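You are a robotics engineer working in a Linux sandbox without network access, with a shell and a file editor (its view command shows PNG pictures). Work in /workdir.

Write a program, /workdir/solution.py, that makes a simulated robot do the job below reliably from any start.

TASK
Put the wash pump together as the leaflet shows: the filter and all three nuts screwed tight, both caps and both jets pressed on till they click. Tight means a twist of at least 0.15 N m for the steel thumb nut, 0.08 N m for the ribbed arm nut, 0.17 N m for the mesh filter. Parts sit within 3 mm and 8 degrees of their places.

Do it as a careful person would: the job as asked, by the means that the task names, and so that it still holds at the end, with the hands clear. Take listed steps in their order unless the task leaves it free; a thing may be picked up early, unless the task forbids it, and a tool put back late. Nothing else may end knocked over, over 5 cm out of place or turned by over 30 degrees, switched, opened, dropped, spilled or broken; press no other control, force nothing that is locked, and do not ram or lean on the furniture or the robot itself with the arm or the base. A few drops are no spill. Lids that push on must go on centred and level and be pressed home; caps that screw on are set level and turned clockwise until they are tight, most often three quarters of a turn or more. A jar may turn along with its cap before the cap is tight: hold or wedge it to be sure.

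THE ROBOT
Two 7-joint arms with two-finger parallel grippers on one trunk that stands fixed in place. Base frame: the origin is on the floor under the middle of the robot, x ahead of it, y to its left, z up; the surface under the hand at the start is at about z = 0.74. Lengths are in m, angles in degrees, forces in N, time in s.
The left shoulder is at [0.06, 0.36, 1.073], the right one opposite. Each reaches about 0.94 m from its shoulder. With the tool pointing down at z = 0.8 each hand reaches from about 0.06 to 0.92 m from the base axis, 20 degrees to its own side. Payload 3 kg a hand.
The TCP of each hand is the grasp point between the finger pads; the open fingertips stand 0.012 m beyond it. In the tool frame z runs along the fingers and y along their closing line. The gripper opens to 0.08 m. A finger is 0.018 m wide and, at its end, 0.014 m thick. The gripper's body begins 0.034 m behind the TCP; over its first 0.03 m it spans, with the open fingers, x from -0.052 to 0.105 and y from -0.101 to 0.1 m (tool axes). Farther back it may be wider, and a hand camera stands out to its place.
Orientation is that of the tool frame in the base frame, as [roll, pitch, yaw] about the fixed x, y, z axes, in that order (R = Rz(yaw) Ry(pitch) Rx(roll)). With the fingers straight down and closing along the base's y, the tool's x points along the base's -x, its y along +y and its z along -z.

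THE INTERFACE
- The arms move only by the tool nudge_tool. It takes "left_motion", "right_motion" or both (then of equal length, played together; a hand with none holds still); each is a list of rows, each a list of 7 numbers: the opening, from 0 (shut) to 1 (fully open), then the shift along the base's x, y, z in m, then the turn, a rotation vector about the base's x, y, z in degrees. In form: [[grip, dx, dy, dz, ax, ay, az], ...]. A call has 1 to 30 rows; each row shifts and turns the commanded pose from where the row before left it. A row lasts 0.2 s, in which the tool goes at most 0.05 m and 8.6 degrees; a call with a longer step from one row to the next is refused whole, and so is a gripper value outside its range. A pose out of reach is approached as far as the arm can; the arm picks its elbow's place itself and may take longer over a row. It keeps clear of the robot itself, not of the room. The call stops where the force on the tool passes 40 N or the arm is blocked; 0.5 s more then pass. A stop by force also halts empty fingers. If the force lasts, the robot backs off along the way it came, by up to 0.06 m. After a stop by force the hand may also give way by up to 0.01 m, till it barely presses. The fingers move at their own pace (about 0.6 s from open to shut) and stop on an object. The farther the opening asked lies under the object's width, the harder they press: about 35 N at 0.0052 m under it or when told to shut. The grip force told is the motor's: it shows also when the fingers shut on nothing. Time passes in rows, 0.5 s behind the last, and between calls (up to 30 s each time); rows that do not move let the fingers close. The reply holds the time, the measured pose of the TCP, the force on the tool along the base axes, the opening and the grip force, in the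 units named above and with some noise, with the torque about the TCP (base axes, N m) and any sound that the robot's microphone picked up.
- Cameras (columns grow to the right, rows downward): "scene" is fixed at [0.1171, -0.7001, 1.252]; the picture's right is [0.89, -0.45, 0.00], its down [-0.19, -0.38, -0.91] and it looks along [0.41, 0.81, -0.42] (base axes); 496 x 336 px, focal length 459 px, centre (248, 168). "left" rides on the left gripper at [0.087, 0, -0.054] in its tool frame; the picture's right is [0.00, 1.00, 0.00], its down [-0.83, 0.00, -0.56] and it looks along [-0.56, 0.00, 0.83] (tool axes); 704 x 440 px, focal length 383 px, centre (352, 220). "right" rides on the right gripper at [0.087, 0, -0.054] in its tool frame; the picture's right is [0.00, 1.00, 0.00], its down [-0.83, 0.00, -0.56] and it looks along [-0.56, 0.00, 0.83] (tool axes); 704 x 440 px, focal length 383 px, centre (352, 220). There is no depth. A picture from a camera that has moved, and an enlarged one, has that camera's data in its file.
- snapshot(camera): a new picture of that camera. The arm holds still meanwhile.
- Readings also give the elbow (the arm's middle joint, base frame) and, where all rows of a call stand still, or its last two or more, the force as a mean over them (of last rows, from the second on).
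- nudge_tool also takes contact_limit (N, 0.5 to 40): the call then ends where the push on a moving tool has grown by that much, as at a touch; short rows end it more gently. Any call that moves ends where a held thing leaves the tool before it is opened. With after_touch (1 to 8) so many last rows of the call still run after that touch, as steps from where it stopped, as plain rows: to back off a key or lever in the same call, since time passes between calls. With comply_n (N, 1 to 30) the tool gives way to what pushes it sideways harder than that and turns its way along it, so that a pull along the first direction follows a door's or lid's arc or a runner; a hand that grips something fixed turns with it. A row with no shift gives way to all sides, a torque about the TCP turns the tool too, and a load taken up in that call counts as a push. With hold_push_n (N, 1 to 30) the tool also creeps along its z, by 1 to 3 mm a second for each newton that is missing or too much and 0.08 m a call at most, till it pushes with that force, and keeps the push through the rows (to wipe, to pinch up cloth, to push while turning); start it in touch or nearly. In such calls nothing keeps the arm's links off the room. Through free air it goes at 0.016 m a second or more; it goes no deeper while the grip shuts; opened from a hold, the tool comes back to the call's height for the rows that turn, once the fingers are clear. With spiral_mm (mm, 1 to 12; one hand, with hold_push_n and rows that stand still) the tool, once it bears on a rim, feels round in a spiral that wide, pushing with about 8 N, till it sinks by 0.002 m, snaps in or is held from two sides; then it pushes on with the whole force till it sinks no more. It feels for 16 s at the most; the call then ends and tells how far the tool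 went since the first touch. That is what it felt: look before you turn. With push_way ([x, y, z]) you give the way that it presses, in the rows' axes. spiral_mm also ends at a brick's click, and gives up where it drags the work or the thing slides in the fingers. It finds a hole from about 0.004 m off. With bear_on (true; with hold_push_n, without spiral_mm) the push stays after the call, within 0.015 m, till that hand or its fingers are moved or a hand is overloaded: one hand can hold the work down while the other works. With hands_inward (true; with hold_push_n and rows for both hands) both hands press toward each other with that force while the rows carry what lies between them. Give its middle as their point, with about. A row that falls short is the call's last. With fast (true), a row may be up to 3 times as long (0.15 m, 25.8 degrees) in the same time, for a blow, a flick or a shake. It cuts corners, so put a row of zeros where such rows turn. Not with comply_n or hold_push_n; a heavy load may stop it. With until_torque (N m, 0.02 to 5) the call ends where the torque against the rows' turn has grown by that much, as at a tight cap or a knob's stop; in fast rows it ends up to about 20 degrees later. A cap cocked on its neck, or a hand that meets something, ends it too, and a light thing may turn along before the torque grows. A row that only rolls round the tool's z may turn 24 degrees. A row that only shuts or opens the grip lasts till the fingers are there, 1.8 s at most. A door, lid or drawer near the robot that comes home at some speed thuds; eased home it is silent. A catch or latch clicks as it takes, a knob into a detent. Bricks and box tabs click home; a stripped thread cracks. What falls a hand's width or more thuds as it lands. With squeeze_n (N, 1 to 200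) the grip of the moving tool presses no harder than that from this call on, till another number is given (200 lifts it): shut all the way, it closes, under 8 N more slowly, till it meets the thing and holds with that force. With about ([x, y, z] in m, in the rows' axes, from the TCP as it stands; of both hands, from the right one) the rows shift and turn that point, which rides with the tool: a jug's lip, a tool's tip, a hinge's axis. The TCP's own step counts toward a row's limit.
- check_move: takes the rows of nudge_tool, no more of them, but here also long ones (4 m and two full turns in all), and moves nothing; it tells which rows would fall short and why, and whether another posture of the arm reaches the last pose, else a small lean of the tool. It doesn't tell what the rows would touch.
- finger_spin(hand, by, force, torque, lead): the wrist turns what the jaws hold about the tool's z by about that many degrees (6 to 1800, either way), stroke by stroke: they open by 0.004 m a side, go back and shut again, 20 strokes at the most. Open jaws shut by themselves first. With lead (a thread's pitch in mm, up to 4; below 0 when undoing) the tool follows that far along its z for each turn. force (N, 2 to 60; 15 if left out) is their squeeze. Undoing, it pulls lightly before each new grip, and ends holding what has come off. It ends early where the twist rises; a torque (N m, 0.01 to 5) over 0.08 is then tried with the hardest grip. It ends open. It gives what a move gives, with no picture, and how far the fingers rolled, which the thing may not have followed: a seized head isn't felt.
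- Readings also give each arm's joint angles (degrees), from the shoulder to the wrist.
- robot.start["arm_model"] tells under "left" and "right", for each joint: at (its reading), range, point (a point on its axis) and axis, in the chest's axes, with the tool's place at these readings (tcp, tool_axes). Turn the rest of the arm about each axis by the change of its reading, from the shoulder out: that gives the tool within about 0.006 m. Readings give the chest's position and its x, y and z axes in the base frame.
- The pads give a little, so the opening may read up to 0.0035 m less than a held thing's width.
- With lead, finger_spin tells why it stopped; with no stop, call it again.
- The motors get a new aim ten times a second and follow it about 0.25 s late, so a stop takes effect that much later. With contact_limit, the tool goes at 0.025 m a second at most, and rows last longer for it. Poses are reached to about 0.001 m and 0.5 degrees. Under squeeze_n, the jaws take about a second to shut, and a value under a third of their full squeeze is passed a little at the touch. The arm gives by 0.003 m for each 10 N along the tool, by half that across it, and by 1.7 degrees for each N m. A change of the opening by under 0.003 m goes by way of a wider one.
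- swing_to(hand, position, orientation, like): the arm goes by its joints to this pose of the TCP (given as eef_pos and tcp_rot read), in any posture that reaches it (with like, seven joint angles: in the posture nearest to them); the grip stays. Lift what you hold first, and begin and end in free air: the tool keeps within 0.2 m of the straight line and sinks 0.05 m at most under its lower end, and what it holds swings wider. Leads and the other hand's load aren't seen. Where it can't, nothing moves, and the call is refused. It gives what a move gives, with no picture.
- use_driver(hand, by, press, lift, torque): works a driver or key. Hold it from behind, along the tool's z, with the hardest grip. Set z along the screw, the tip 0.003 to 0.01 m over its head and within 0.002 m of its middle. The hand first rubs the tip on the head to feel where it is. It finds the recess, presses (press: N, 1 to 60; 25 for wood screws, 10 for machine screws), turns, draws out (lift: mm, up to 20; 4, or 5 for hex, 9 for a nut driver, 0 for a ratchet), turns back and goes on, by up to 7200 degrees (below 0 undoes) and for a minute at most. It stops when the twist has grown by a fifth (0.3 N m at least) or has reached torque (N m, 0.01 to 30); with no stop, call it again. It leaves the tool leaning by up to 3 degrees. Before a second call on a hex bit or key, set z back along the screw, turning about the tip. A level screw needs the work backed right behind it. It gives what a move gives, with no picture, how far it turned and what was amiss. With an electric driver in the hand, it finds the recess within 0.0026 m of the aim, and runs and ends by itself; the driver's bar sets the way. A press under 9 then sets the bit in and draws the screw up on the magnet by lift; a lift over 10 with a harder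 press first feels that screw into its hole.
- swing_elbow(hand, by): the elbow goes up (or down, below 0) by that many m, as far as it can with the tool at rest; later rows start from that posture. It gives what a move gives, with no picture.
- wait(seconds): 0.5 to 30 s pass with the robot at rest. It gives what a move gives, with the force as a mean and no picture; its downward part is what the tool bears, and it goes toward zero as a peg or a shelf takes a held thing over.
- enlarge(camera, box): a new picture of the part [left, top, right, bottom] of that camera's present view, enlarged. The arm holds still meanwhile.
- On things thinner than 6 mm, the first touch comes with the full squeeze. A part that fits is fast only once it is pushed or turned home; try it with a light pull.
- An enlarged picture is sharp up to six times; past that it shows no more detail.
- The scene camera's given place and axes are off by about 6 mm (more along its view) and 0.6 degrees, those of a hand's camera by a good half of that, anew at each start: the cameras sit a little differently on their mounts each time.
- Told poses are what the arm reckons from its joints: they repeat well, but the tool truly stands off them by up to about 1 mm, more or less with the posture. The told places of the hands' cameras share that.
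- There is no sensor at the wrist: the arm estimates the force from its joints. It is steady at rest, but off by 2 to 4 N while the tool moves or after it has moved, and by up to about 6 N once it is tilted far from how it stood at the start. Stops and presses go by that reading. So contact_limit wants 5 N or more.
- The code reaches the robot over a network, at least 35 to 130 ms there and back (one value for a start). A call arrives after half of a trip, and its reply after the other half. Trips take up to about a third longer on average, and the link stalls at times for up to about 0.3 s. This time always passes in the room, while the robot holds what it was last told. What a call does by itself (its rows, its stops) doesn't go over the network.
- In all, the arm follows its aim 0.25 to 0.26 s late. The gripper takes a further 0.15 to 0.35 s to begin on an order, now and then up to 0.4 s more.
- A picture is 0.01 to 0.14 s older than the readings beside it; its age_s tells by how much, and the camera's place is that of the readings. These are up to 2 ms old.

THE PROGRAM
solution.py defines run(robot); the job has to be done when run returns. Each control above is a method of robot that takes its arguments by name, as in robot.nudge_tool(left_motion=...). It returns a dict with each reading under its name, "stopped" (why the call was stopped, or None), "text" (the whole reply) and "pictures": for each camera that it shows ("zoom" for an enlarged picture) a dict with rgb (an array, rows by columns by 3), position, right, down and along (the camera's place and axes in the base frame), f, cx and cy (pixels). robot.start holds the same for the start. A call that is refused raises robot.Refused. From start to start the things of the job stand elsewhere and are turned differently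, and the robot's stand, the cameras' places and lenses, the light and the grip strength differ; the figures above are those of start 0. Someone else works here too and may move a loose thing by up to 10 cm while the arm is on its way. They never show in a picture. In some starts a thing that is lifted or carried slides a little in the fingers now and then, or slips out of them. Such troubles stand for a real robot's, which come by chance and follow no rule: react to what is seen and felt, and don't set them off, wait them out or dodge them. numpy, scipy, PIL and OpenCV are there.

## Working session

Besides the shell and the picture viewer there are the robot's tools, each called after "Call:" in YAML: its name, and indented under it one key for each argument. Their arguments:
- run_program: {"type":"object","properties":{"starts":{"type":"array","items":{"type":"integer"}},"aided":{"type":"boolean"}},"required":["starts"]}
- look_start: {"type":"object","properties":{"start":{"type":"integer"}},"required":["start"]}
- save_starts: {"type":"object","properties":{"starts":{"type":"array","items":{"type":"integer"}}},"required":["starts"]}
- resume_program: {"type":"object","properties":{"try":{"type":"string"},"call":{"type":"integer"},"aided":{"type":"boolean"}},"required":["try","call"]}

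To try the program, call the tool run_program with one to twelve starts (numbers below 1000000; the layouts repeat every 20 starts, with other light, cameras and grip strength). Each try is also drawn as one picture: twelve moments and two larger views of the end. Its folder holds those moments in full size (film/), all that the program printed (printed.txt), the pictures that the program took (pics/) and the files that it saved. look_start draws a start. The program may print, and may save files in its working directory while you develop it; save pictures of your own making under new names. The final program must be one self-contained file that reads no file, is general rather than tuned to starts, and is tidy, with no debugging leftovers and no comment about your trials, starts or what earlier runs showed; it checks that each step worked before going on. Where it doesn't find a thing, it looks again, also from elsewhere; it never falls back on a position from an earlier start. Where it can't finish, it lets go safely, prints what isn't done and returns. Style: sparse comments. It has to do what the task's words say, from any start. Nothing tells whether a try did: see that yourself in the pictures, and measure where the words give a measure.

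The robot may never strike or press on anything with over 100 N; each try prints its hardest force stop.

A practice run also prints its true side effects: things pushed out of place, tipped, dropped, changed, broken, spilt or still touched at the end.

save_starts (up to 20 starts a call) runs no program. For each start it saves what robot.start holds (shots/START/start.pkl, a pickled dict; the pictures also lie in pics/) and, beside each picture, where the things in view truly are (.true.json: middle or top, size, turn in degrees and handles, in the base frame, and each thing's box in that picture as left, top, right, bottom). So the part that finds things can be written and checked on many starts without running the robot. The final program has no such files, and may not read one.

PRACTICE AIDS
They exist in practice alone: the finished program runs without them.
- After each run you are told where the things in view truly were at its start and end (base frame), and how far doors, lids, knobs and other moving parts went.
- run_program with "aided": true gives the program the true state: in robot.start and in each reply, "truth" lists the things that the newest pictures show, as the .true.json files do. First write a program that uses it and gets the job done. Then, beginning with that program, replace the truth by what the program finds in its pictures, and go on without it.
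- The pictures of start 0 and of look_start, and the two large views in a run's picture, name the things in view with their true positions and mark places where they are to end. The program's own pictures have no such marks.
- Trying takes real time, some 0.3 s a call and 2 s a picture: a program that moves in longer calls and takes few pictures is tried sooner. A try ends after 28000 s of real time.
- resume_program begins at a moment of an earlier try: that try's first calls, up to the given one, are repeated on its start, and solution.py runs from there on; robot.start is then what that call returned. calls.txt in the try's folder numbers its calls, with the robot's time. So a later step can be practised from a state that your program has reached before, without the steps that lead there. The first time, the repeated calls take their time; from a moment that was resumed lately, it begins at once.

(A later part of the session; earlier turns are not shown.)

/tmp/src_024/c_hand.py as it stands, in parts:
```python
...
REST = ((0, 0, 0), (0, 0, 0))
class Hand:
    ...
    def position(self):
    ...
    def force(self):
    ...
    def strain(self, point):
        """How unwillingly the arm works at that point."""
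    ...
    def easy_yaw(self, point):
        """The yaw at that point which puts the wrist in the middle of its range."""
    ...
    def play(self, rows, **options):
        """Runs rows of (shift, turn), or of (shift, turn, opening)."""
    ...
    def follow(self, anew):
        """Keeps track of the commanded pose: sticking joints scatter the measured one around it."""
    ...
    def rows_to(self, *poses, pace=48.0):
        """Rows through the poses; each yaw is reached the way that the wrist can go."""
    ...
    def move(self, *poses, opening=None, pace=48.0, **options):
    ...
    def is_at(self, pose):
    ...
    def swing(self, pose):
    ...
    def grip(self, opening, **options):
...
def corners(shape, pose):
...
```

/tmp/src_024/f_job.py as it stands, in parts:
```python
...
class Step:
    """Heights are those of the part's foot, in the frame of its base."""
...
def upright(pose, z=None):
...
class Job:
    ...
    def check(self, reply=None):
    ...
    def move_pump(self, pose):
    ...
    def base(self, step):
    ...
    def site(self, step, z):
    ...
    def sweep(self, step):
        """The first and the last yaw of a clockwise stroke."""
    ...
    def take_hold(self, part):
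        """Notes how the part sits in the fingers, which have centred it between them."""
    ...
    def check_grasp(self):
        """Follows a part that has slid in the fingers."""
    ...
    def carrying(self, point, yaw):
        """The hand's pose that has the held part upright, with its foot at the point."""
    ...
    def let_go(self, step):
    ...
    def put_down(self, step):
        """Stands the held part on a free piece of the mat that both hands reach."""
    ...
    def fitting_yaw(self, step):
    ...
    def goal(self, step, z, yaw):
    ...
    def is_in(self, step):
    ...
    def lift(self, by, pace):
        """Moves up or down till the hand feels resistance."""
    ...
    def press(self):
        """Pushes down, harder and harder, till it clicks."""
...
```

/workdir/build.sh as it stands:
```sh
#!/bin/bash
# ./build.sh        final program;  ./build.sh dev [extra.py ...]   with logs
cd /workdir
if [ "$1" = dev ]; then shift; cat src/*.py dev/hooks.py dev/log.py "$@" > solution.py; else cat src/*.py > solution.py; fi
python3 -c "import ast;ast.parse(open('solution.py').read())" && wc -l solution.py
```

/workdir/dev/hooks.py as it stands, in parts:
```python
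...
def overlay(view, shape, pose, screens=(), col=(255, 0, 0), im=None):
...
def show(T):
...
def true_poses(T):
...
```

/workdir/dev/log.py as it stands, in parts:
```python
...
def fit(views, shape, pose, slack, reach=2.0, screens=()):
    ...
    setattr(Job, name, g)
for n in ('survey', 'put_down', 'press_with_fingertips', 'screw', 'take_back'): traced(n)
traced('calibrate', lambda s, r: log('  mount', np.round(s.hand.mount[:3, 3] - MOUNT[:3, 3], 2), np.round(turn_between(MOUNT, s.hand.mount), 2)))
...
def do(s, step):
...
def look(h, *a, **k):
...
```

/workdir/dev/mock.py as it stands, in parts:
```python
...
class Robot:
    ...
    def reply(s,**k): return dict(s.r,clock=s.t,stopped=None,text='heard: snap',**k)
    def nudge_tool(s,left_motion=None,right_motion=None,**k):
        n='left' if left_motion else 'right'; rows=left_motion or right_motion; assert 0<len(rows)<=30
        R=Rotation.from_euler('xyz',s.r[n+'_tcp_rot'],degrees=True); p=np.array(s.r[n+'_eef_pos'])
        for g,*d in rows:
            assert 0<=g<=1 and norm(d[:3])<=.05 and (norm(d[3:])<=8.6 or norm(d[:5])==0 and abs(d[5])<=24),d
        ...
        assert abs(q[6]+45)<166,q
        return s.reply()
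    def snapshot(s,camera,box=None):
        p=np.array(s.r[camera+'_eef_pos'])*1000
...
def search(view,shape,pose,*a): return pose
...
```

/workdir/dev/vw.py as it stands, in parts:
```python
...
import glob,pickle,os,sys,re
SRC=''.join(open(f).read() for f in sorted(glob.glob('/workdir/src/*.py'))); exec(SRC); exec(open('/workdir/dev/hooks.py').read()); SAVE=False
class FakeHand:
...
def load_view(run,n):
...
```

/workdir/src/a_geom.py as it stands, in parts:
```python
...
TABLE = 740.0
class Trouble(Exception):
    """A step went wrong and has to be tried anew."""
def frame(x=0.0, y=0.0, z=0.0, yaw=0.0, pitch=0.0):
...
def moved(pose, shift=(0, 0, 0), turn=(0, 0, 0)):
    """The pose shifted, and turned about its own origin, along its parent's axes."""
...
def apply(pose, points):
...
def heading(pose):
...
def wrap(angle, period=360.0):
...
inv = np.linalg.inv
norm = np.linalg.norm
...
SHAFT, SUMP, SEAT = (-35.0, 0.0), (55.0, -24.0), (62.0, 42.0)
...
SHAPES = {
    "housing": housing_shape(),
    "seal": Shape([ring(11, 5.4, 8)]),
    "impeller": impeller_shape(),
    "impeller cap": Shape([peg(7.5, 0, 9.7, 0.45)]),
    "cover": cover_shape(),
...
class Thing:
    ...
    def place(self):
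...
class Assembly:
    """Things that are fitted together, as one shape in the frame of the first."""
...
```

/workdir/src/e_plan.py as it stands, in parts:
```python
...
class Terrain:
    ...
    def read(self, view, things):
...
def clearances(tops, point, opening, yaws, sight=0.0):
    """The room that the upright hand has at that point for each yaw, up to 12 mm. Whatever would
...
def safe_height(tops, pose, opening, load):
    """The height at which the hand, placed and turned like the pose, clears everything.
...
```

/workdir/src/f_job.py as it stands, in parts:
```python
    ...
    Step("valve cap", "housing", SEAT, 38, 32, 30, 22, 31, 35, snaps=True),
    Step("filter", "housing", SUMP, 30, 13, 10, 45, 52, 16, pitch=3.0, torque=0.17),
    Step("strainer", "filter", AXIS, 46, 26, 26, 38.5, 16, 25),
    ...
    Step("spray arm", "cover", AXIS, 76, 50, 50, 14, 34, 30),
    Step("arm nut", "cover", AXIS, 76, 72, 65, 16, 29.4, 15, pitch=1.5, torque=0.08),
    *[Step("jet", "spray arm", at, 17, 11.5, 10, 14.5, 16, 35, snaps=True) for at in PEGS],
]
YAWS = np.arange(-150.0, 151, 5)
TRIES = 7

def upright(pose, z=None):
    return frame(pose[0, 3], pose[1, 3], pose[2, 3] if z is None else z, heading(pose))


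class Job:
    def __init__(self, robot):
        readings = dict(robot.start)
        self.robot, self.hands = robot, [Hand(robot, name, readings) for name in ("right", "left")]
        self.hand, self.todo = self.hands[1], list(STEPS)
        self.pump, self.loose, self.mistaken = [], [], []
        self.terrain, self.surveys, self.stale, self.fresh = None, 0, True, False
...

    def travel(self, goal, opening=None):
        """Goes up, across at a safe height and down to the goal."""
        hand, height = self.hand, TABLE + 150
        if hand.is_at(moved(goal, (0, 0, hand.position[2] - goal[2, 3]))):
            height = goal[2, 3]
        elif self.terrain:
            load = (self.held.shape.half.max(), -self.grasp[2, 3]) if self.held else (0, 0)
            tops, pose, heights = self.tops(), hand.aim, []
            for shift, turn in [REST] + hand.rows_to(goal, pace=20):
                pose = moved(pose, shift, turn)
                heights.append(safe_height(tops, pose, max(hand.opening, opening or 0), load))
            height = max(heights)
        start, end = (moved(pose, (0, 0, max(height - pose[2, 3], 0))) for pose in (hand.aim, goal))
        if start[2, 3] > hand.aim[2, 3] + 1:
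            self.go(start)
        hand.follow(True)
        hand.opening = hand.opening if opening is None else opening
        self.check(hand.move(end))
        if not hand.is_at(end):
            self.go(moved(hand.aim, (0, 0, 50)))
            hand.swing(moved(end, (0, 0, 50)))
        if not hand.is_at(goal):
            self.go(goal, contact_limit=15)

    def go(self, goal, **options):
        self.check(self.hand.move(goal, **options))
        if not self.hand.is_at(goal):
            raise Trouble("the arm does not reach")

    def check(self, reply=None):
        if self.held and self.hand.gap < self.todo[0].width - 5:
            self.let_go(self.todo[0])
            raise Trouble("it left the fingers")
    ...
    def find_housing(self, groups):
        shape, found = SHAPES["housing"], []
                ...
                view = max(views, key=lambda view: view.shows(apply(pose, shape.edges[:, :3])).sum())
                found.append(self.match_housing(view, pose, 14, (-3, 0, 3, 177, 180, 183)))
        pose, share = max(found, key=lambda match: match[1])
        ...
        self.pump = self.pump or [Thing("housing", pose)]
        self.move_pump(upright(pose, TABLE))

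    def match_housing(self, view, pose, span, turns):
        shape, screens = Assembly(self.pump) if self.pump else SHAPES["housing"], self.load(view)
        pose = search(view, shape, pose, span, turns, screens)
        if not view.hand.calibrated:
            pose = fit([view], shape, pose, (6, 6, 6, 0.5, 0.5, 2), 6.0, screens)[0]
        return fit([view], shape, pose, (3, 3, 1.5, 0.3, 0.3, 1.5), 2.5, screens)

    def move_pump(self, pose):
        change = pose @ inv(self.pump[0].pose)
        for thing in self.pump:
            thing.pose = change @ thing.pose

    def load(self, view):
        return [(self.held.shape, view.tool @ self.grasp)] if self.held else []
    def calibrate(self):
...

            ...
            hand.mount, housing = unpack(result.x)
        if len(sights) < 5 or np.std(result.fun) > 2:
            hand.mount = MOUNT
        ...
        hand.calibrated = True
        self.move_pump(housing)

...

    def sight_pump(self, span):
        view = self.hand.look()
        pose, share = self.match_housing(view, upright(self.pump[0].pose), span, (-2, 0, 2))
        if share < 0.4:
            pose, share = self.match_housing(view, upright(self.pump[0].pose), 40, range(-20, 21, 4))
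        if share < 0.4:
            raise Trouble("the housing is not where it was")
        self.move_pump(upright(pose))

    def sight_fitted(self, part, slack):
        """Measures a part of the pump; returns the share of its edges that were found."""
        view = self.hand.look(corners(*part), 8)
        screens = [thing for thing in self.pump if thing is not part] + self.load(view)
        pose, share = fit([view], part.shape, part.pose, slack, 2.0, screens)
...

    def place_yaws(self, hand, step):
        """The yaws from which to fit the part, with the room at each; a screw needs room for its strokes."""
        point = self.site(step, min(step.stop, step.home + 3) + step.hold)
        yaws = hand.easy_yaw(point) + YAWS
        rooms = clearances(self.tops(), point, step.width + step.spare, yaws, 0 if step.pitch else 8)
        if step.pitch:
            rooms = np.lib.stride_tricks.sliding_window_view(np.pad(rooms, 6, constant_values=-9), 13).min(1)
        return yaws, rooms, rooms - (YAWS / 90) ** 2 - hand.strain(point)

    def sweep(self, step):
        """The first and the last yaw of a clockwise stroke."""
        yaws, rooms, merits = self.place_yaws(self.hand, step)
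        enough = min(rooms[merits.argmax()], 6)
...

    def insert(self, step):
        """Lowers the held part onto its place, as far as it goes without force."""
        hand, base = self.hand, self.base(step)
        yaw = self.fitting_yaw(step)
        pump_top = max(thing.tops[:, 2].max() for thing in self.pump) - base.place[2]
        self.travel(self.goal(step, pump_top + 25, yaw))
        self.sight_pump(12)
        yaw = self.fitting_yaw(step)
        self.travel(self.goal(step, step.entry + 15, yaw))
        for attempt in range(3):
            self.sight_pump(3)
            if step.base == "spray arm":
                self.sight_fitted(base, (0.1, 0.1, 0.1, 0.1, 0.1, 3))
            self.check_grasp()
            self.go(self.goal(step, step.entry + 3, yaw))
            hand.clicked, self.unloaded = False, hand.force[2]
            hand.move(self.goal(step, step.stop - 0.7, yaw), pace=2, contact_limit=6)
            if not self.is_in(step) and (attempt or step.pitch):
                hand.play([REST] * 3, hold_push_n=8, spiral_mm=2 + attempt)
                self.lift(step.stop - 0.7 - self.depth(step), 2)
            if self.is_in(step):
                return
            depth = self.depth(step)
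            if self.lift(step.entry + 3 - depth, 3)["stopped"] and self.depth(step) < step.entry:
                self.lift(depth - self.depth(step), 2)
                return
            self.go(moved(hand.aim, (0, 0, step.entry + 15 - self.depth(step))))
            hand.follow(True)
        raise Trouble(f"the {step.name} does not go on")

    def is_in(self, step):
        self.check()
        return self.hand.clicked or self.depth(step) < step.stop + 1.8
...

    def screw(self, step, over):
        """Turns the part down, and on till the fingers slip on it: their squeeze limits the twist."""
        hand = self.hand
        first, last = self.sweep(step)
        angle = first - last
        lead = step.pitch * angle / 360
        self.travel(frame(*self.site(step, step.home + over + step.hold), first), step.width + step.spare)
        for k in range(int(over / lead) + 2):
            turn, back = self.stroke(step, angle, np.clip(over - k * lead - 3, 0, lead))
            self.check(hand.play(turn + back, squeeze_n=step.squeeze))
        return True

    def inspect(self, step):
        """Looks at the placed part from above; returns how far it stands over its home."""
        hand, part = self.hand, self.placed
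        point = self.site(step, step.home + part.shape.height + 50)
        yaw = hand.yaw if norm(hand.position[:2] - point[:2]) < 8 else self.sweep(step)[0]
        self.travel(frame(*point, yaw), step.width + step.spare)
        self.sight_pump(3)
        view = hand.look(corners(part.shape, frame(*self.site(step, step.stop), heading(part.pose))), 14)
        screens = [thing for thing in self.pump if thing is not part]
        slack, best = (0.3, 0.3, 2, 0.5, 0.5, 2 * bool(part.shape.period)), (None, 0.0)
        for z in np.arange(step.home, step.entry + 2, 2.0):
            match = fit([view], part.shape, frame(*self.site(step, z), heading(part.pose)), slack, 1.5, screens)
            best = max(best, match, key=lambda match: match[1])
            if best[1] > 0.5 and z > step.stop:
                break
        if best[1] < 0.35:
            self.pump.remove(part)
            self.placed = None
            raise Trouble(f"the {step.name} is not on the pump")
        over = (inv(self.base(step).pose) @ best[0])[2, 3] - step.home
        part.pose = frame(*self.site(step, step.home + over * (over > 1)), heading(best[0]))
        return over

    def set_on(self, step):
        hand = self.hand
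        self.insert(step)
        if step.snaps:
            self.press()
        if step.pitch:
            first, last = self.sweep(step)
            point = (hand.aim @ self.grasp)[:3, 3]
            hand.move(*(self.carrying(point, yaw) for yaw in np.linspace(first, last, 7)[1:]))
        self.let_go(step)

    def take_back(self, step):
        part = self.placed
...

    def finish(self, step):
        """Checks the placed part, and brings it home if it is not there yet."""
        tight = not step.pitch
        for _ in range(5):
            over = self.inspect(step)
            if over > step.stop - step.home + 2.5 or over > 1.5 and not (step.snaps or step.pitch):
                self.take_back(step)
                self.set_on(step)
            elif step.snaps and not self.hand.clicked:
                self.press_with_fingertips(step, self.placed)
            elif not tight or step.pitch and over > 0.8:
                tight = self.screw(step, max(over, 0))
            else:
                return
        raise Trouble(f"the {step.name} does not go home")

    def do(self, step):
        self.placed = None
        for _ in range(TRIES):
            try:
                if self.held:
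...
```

```bash
cd /workdir && cat > dev/sub.py <<'E'
def sub(path, old, new):
    path='/workdir/src/'+{'a':'a_geom','b':'b_view','c':'c_hand','d':'d_find','e':'e_plan','f':'f_job'}[path]+'.py'
    s=open(path).read(); assert s.count(old)==1, (s.count(old), old)
    open(path,'w').write(s.replace(old,new))
def method(name, new, path='f'):
    """replace a whole method"""
    import re
    p='/workdir/src/'+{'a':'a_geom','b':'b_view','c':'c_hand','d':'d_find','e':'e_plan','f':'f_job'}[path]+'.py'
    s=open(p).read(); m=list(re.finditer(r'^    def %s\(.*?(?=^    def |^    # ---|^    @|^\S|\Z)'%name,s,re.S|re.M)); assert len(m)==1,(name,len(m))
    old=m[0].group(0); tail=old[len(old.rstrip('\n')):]
    open(p,'w').write(s.replace(old,(new.strip('\n')+tail) if new else ''))
E
python3 - <<'E'
import sys; sys.path.insert(0,'/workdir/dev')
from sub import *
sub('e','> SHARP','> 0.11')
sub('f','Step("filter", "housing", SUMP, 30, 13, 10, 45, 52, 16, pitch=3.0, torque=0.17)','Step("filter", "housing", SUMP, 30, 13, 10, 45, 52, 16, pitch=6.0, torque=0.17)')
sub('f','Step("arm nut", "cover", AXIS, 76, 72, 65, 16, 29.4, 15, pitch=1.5, torque=0.08)','Step("arm nut", "cover", AXIS, 76, 74.7, 66, 16, 29.4, 17, pitch=1.5, torque=0.08)')
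sub('f','17, 11.5, 10, 14.5, 16, 35, snaps=True)','17, 9, 10, 14.5, 16, 35, snaps=True)')
method('travel','''
    def travel(self, goal, opening=None):
        """Goes up, across at a safe height and down to the goal."""
        hand, heights = self.hand, [TABLE + 150]
        if hand.is_at(moved(goal, (0, 0, hand.position[2] - goal[2, 3]))):
            heights = [goal[2, 3]]
        elif self.terrain:
            load = (self.held.shape.half.max(), -self.grasp[2, 3]) if self.held else (0, 0)
            tops, pose, heights = self.tops(), hand.aim, []
            for shift, turn in [REST] + hand.rows_to(goal, pace=20):
                pose = moved(pose, shift, turn)
                heights.append(safe_height(tops, pose, max(hand.opening, opening or 0), load))
        start, end, over = (moved(pose, (0, 0, max(height - pose[2, 3], 0)))
                            for pose, height in ((hand.aim, max(heights)), (goal, max(heights)), (goal, heights[-1])))
        if start[2, 3] > hand.aim[2, 3] + 1:
            self.go(start)
        hand.follow(True)
        hand.opening = hand.opening if opening is None else opening
        self.check(hand.move(end))
        if not hand.is_at(end):
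            self.go(moved(hand.aim, (0, 0, 50)))
            hand.swing(moved(end, (0, 0, 50)))
        if hand.position[2] > over[2, 3] + 30:
            self.go(over)
        if not hand.is_at(goal):
            self.go(goal, contact_limit=15)
''')
method('go','''
    def go(self, goal, **options):
        for _ in range(2):
            self.check(self.hand.move(goal, **options))
            if self.hand.is_at(goal):
                return
        raise Trouble("the arm does not reach")
''')
method('match_housing','''
    def match_housing(self, view, pose, span, turns):
        rotor = self.rotor()
        shape = Assembly([thing for thing in self.pump if thing not in rotor]) if self.pump else SHAPES["housing"]
        screens = self.load(view) + [(thing.shape, pose @ inv(self.pump[0].pose) @ thing.pose) for thing in rotor]
        pose = search(view, shape, pose, span, turns, screens)
        if not view.hand.calibrated:
            pose = fit([view], shape, pose, (6, 6, 6, 0.5, 0.5, 2), 6.0, screens)[0]
        return fit([view], shape, pose, (3, 3, 1.5, 0.3, 0.3, 1.5), 2.5, screens)

    def rotor(self):
        return [thing for thing in self.pump if thing.name in ("spray arm", "jet")]
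''')
method('move_pump','')
sub('f','''def upright(pose, z=None):
    return frame(pose[0, 3], pose[1, 3], pose[2, 3] if z is None else z, heading(pose))
''','''def upright(pose, z=None):
    return frame(pose[0, 3], pose[1, 3], pose[2, 3] if z is None else z, heading(pose))


def relocate(things, pose):
    """Gives the first thing that pose, and takes the others along."""
    change = pose @ inv(things[0].pose)
    for thing in things:
        thing.pose = change @ thing.pose
''')
sub('f','self.move_pump(upright(pose, TABLE))','relocate(self.pump, upright(pose, TABLE))')
sub('f','self.move_pump(housing)','relocate(self.pump, housing)')
sub('f','np.std(result.fun) > 2','abs(result.fun).max() > 14')
method('sight_pump','''
    def sight_pump(self, span):
        view = self.hand.look()
        pose, share = self.match_housing(view, upright(self.pump[0].pose), span, (-2, 0, 2))
        if share < 0.5:
            wide = self.match_housing(view, upright(self.pump[0].pose), 30, range(-20, 21, 3))
            pose, share = max((pose, share), wide, key=lambda match: match[1])
        if share < 0.35:
            raise Trouble("the housing is not where it was")
        relocate(self.pump, upright(pose))
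        if self.rotor():
            self.sight_arm(view)
''')
method('sight_fitted','''
    def sight_arm(self, view):
        """Finds how the spray arm has turned on its spindle."""
        arm, cover = self.rotor()[0], next(thing for thing in self.pump if thing.name == "cover")
        screens = [thing for thing in self.pump if thing.name in ("arm nut", "jet")] + self.load(view)
        start = frame(*apply(cover.pose, (0, 0, ARM.home)), heading(arm.pose))
        for turns in (range(-2, 3), range(-16, 17), np.arange(-90, 90, 1.5)):
            pose = search(view, arm.shape, start, 2, turns, screens)
            pose, share = fit([view], arm.shape, pose, (0.2, 0.2, 0.3, 0.1, 0.1, 2), 2.0, screens)
            if share > 0.55:
                relocate(self.rotor(), upright(pose))
                return
        raise Trouble("the spray arm is not to be made out")
''')
sub('f','''YAWS = np.arange''','''ARM = next(step for step in STEPS if step.name == "spray arm")
YAWS = np.arange''')
method('place_yaws','''
    def place_yaws(self, hand, step):
        """The yaws from which to fit the part, with the room at each; a screw needs room for its strokes."""
        point = self.site(step, min(step.stop, step.home + 3) + step.hold)
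        yaws = hand.easy_yaw(point) + YAWS
        rooms = clearances(self.tops(), point, step.width + step.spare, yaws, 0 if step.pitch else 8)
        if step.pitch:
            rooms = np.lib.stride_tricks.sliding_window_view(np.pad(rooms, 6, constant_values=-9), 13).min(1)
        dx, dy, _ = self.pump[0].place - point
        outward = np.minimum(dx * np.cos(np.radians(yaws)) + dy * np.sin(np.radians(yaws)) + 40, 0)
        return yaws, rooms, rooms - (YAWS / 90) ** 2 - hand.strain(point) + 0.03 * outward
''')
method('insert','''
    def insert(self, step):
        """Lowers the held part onto its place, as far as it goes without force."""
        hand = self.hand
        pump_top = max(thing.tops[:, 2].max() for thing in self.pump) - self.base(step).place[2]
        self.travel(self.goal(step, pump_top + 25, self.fitting_yaw(step)))
        self.sight_pump(12)
        yaw = self.fitting_yaw(step)
        self.travel(self.goal(step, step.entry + 15, yaw))
        for attempt in range(3):
            self.sight_pump(3)
            self.check_grasp()
            self.go(self.goal(step, step.entry + 3, yaw))
            hand.clicked, self.unloaded = False, hand.force[2]
            hand.move(self.goal(step, step.stop - 0.7, yaw), pace=2, contact_limit=6)
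            if not self.is_in(step) and (attempt or step.pitch):
                hand.play([REST] * 3, hold_push_n=8, spiral_mm=2 + attempt)
                self.lift(step.stop - 0.7 - self.depth(step), 2)
            if self.is_in(step) or not self.draw_off(step):
                return
        raise Trouble(f"the {step.name} does not go on")

    def draw_off(self, step):
        """Lifts the held part off its place, unless it holds fast there."""
        depth = self.depth(step)
        if self.lift(step.entry + 6 - depth, 3)["stopped"] and self.depth(step) < step.entry + 3:
            self.lift(depth - self.depth(step), 2)
            return False
        self.go(moved(self.hand.aim, (0, 0, step.entry + 15 - self.depth(step))))
        self.hand.follow(True)
        return True
''')
method('press_with_fingertips','''
    def press_with_fingertips(self, step):
        hand = self.hand
        yaws, _, merits = self.place_yaws(hand, step)
        top = self.placed.place + [0, 0, self.placed.shape.height + 12]
        self.travel(frame(*top + [0, 0, 8], yaws[merits.argmax()]), 0)
        hand.clicked, self.unloaded = False, hand.force[2]
        self.lift(-10, 2)
        self.press()
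''')
method('stroke','')
method('screw','''
    def screw(self, step, over):
        """Turns the part down, stroke by stroke, till it has resisted twice with more than its torque."""
        hand, resisted = self.hand, 0
        first, last = self.sweep(step)
        angle, opening = first - last, step.width + step.spare
        lead = step.pitch * angle / 360

        def start(left):
            return frame(*self.site(step, step.home + max(left, min(over, 3)) + step.hold), first)

        def roll(by, pace):
            count = int(np.ceil(abs(by) / pace))
            return [(REST[0], (0, 0, by / count))] * count

        self.travel(start(over), opening)
        for left in over - lead * np.arange(int((over + 1.2) / lead) + 4):
            if left - lead > 0.6:
                sink = start(left - lead)[:3, 3] - start(left)[:3, 3]
                rows = [(*REST, 0), *roll(-angle, 24), (sink, REST[1]), (*REST, opening), *roll(angle, 24), REST]
                self.check(hand.play(rows, squeeze_n=step.squeeze))
                continue
            hand.grip(0, squeeze_n=step.squeeze)
            stopped = hand.play(roll(-angle, 12), until_torque=max(step.torque + 0.03, 0.16))["stopped"]
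            resisted = resisted + 1 if stopped else 0
            if resisted >= 2 and first - hand.yaw < 30:
                # The fingers slip before the twist can do harm.
                hand.play(roll(-20, 7))
                hand.grip(opening)
                return True
            self.check(hand.play([(*REST, opening), *roll(first - hand.yaw + 0.01, 24), REST]))
            self.go(start(left))
        return False
''')
method('inspect','''
    def inspect(self, step):
        """Looks at the placed part from above; returns how far it stands over its home."""
        hand, part = self.hand, self.placed
        point = self.site(step, step.home + part.shape.height + 50)
        yaw = hand.yaw if norm(hand.position[:2] - point[:2]) < 8 else self.sweep(step)[0]
        self.travel(frame(*point, yaw), step.width + step.spare)
        self.sight_pump(3)
        view = hand.look(corners(part.shape, frame(*self.site(step, step.stop), heading(part.pose))), 14)
        screens = [thing for thing in self.pump if thing is not part]
        slack, best = (0.3, 0.3, 2, 0.5, 0.5, 2 * bool(part.shape.period)), (None, 0.0)
        for z in np.arange(step.home, step.entry + 2, 2.0):
            match = fit([view], part.shape, frame(*self.site(step, z), heading(part.pose)), slack, 1.5, screens)
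            best = max(best, match, key=lambda match: match[1])
            if best[1] > 0.5 and z > step.stop:
                break
        if best[1] < 0.35:
            self.pump.remove(part)
            self.placed = None
            raise Trouble(f"the {step.name} is not on the pump")
        over = (inv(self.base(step).pose) @ best[0])[2, 3] - step.home
        part.pose = frame(*self.site(step, step.home + over * (over > 1)), heading(best[0]))
        return over
''')
method('set_on','''
    def set_on(self, step):
        hand = self.hand
        self.insert(step)
        if step.snaps:
            self.press()
        if step.pitch:
            first, last = self.sweep(step)
            point, lead = (hand.aim @ self.grasp)[:3, 3], np.array([0, 0, step.pitch / 360])
            hand.move(*(self.carrying(point - lead * (first - yaw), yaw) for yaw in np.linspace(first, last, 7)[1:]))
        self.let_go(step)
''')
method('take_back','''
    def grip_placed(self, step):
        yaws, _, merits = self.place_yaws(self.hand, step)
        self.travel(frame(*self.placed.place + [0, 0, step.hold], yaws[merits.argmax()]), step.width + step.spare)
        self.hand.grip(0, squeeze_n=step.squeeze)

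    def set_on_anew(self, step):
        part = self.placed
        self.grip_placed(step)
        self.pump.remove(part)
        self.placed = None
        self.take_hold(part)
        self.check()
        if self.draw_off(step):
            self.set_on(step)
        else:
            self.let_go(step)

    def askew(self):
        """The turn that would bring the spray arm into line with the housing."""
        return wrap(heading(self.pump[0].pose) - heading(self.rotor()[0].pose), 180)

    def line_up_arm(self, step):
        hand, arm, turn = self.hand, self.rotor()[0].pose, self.askew()
        self.grip_placed(step)
        hand.move(*(arm @ frame(yaw=k * turn) @ inv(arm) @ hand.aim for k in (0.25, 0.5, 0.75, 1)), contact_limit=8)
        hand.grip(step.width + step.spare)
        relocate(self.rotor(), arm @ frame(yaw=turn))
''')
method('finish','''
    def finish(self, step):
        """Checks the placed part, and brings it home if it is not there yet."""
        tight, before = not step.pitch, np.inf
        for _ in range(6):
            over = self.inspect(step)
            loose_play = max(step.stop - step.home, 1) + 2.5 if step.snaps or step.pitch else 1.5
            if over > loose_play or step.pitch and over > max(before - 0.5, 1.5):
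                self.set_on_anew(step)
                before = np.inf
            elif step.snaps and not self.hand.clicked:
                self.press_with_fingertips(step)
            elif not tight or step.pitch and over > 1:
                tight, before = self.screw(step, max(over, 0)), over
            elif step.base == "spray arm" and abs(self.askew()) > 2.5:
                self.line_up_arm(step)
            else:
                return
        raise Trouble(f"the {step.name} does not go home")
''')
method('run','''
    def withdraw(self):
        """Leaves what the hand holds on the mat, if it can, and takes the hand away."""
        for action in (lambda: self.held and self.put_down(self.todo[0]), lambda: self.held and self.let_go(self.todo[0]),
                       lambda: self.travel(self.hand.rest)):
            try:
                action()
            except (Trouble, self.robot.Refused) as trouble:
                print(f"Withdrawing: {trouble}")

    def run(self):
        while self.todo and self.do(self.todo[0]):
            self.todo.pop(0)
        self.withdraw()
        print("Not done: " + ", ".join(step.name for step in self.todo) if self.todo else "The pump is put together.")
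''')
E
sed -i "s/'press_with_fingertips', 'screw', 'take_back'): traced(n)/'press_with_fingertips', 'set_on_anew', 'line_up_arm', 'draw_off'): traced(n)\ntraced('screw', lambda s, r, *a: say('  tight', r, truth('housing')))/" dev/log.py
export OPENBLAS_NUM_THREADS=1; ./build.sh dev && python3 dev/mock.py 22 | tail -22
```

```text
1526 solution.py
  tight False TRUE(626 70 740 yaw -90 tilt 0)
  tight False TRUE(626 70 740 yaw -90 tilt 0)
arm nut: the arm nut does not go home
  tight False TRUE(626 70 740 yaw -90 tilt 0)
  tight False TRUE(626 70 740 yaw -90 tilt 0)
  tight False TRUE(626 70 740 yaw -90 tilt 0)
  tight False TRUE(626 70 740 yaw -90 tilt 0)
  tight False TRUE(626 70 740 yaw -90 tilt 0)
  tight False TRUE(626 70 740 yaw -90 tilt 0)
arm nut: the arm nut does not go home
  tight False TRUE(626 70 740 yaw -90 tilt 0)
  tight False TRUE(626 70 740 yaw -90 tilt 0)
  tight False TRUE(626 70 740 yaw -90 tilt 0)
  tight False TRUE(626 70 740 yaw -90 tilt 0)
  tight False TRUE(626 70 740 yaw -90 tilt 0)
  tight False TRUE(626 70 740 yaw -90 tilt 0)
arm nut: the arm nut does not go home
FAIL arm nut l over 0.0 call 6774 t8464 real 20
ok   jet r over 0.0 call 6810 t8494 real 20
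ok   jet l over 0.0 call 6835 t8517 real 20
The pump is put together.
20.46648359298706
```

```bash
cd /workdir && python3 - <<'E'
import sys; sys.path.insert(0,'/workdir/dev')
from sub import *
sub('f','''            self.go(start(left))
        return False
''','''            self.go(start(left))
        return over < 0.5
''')
sub('f','''tight, before = not step.pitch, np.inf
''','''tight, pressed, before = not step.pitch, False, np.inf
''')
sub('f','''            elif step.snaps and not self.hand.clicked:
                self.press_with_fingertips(step)
''','''            elif step.snaps and not (self.hand.clicked or pressed and over < 0.5):
                self.press_with_fingertips(step)
                pressed = True
''')
s=open('/workdir/dev/mock.py').read()
s=s.replace("        R=Rotation.from_euler('xyz',s.r","        if 'until_torque' in k: rows=rows[:1]\n        R=Rotation.from_euler('xyz',s.r").replace("        return s.reply()\n","        return dict(s.reply(),stopped='torque' if 'until_torque' in k else None)\n")
open('/workdir/dev/mock.py','w').write(s)
E
export OPENBLAS_NUM_THREADS=1; ./build.sh dev && python3 dev/mock.py 22 | tail -22
python3 - <<'E'
exec(open('/workdir/dev/vw.py').read())
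# sight_pump on saved jet views
class R: start=pickle.load(open('/workdir/shots/0/start.pkl','rb'))
for run,n in (('024_start1',173),('024_start1',185),('024_start1',186),('024_start3',205),('024_start3',206),('024_start3',209),('024_start3',215),('024_start3',216),('024_start1',166),('024_start1',164)):
    v=load_view(run,n); j=Job(R); j.pump=v.pump; j.hand.look=lambda:v
    if v.d['held']: j.held=Thing(v.d['held'][0],np.eye(4)); j.grasp=v.d['held'][1]
    shares=[]; _f=fit
    def fit(*a,_f=_f):
        r=_f(*a); shares.append(round(r[1],2)); return r
    t=time.time()
    try: j.sight_pump(3)
    except Trouble as e: print(e)
    fit=_f
    T={k:p for k,p in true_poses(v.d['truth'])}
    print(run,n,show(j.pump[0].pose),show(T['housing']),'| arm %.1f %.1f'%(heading(j.rotor()[0].pose),heading(T['spray arm'])),shares,'%.1fs'%(time.time()-t))
E
```

```text
1527 solution.py
ok   seal l over 0.0 call 66 t73 real 1
ok   impeller l over 0.0 call 89 t92 real 1
ok   impeller cap l over 0.0 call 111 t108 real 1
ok   cover l over 0.0 call 133 t124 real 1
  tight True TRUE(626 70 740 yaw -90 tilt 0)
ok   thumb nut l over 0.0 call 170 t159 real 1
  tight True TRUE(626 70 740 yaw -90 tilt 0)
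ok   thumb nut r over 0.0 call 210 t202 real 2
ok   valve l over 0.0 call 234 t229 real 2
ok   valve cap r over 0.0 call 259 t252 real 2
  tight True TRUE(626 70 740 yaw -90 tilt 0)
ok   filter r over 0.0 call 295 t285 real 2
ok   strainer l over 0.0 call 318 t307 real 2
ok   thrust ring l over 0.0 call 339 t326 real 3
ok   spray arm l over 0.0 call 362 t344 real 3
  tight True TRUE(626 70 740 yaw -90 tilt 0)
ok   arm nut l over 0.0 call 399 t381 real 3
ok   jet r over 0.0 call 423 t402 real 3
ok   jet l over 0.0 call 447 t425 real 3
The pump is put together.
3.309751033782959
024_start1 173 (549.72 -111.06 740.41 | -0.00 0.00 -103.7) (550.26 -110.75 740.00 | -0.00 0.00 -103.0) | arm 83.5 -96.0 [np.float64(0.6), np.float64(0.24), np.float64(0.92)] 0.4s
024_start1 185 (549.46 -111.32 740.55 | -0.00 0.00 -103.7) (550.26 -110.75 740.00 | -0.00 0.00 -103.0) | arm 83.4 -96.0 [np.float64(0.66), np.float64(0.39), np.float64(0.94)] 0.4s
024_start1 186 (549.72 -111.40 740.72 | -0.00 0.00 -103.7) (550.26 -110.75 740.00 | -0.00 0.00 -103.0) | arm 83.4 -96.0 [np.float64(0.6), np.float64(0.24), np.float64(0.88)] 0.4s
024_start3 205 (514.56 -3.11 742.50 | -0.00 0.00 -102.9) (514.26 -2.75 740.00 | -0.00 0.00 -103.0) | arm 80.8 -99.0 [np.float64(0.63), np.float64(0.8)] 0.2s
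024_start3 206 (515.36 -2.42 741.64 | -0.00 0.00 -102.5) (514.26 -2.75 740.00 | -0.00 0.00 -103.0) | arm 80.8 -99.0 [np.float64(0.62), np.float64(0.81)] 0.2s
024_start3 209 (514.65 -2.95 741.98 | -0.00 0.00 -102.8) (514.26 -2.75 740.00 | -0.00 0.00 -103.0) | arm 80.3 -99.0 [np.float64(0.61), np.float64(0.89)] 0.2s
024_start3 215 (514.77 -1.98 740.22 | -0.00 0.00 -103.0) (514.26 -2.75 740.00 | -0.00 0.00 -103.0) | arm 80.3 -99.0 [np.float64(0.69), np.float64(0.84)] 0.4s
024_start3 216 (514.46 -1.95 739.90 | -0.00 0.00 -103.0) (514.26 -2.75 740.00 | -0.00 0.00 -103.0) | arm 80.3 -99.0 [np.float64(0.69), np.float64(0.69)] 0.3s
024_start1 166 (549.56 -111.09 739.49 | -0.00 0.00 -103.6) (550.26 -110.75 740.00 | -0.00 0.00 -103.0) | arm 83.4 -96.0 [np.float64(0.23), np.float64(0.54), np.float64(0.21), np.float64(0.89)] 1.6s
024_start1 164 (559.00 -111.55 740.06 | -0.00 0.00 -84.1) (560.05 -111.05 740.00 | -0.00 0.00 -84.0) | arm 96.3 -84.0 [np.float64(0.68), np.float64(0.91)] 0.4s
```

```bash
cd /workdir && export OPENBLAS_NUM_THREADS=1; python3 - <<'E'
exec(open('/workdir/dev/vw.py').read())
class R: start=pickle.load(open('/workdir/shots/0/start.pkl','rb'))
ims=[]
for run,n in (('024_start3',205),('024_start3',206),('024_start3',216),('024_start1',186)):
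    v=load_view(run,n); j=Job(R); j.pump=v.pump; j.hand.look=lambda:v
    if v.d['held']: j.held=Thing(v.d['held'][0],np.eye(4)); j.grasp=v.d['held'][1]
    j.sight_pump(3); r=j.rotor()
    print(show(r[0].pose),np.round(apply(r[0].pose,[(82,0,10),(-82,0,10)]),1).tolist())
    im=overlay(v,Assembly([t for t in j.pump if t not in r]),j.pump[0].pose,r+j.load(v)); im=overlay(v,*r[0],j.load(v),(0,0,255),im)
    ims.append(np.ascontiguousarray(im[::-1,::-1,::-1]))
cv2.imwrite('/tmp/a.png',np.vstack([np.hstack(ims[:2]),np.hstack(ims[2:4])]))
E
```

```text
(521.84 31.20 821.81 | -0.00 0.00 80.8) [[535.0, 112.1, 831.8], [508.7, -49.7, 831.8]]
(522.19 31.46 821.20 | -0.00 0.00 80.8) [[535.3, 112.4, 831.2], [509.1, -49.5, 831.2]]
(522.50 31.74 820.21 | -0.00 0.00 80.3) [[536.3, 112.6, 830.2], [508.7, -49.1, 830.2]]
(557.82 -77.72 820.54 | -0.00 0.00 83.4) [[567.2, 3.7, 830.5], [548.4, -159.2, 830.5]]
```

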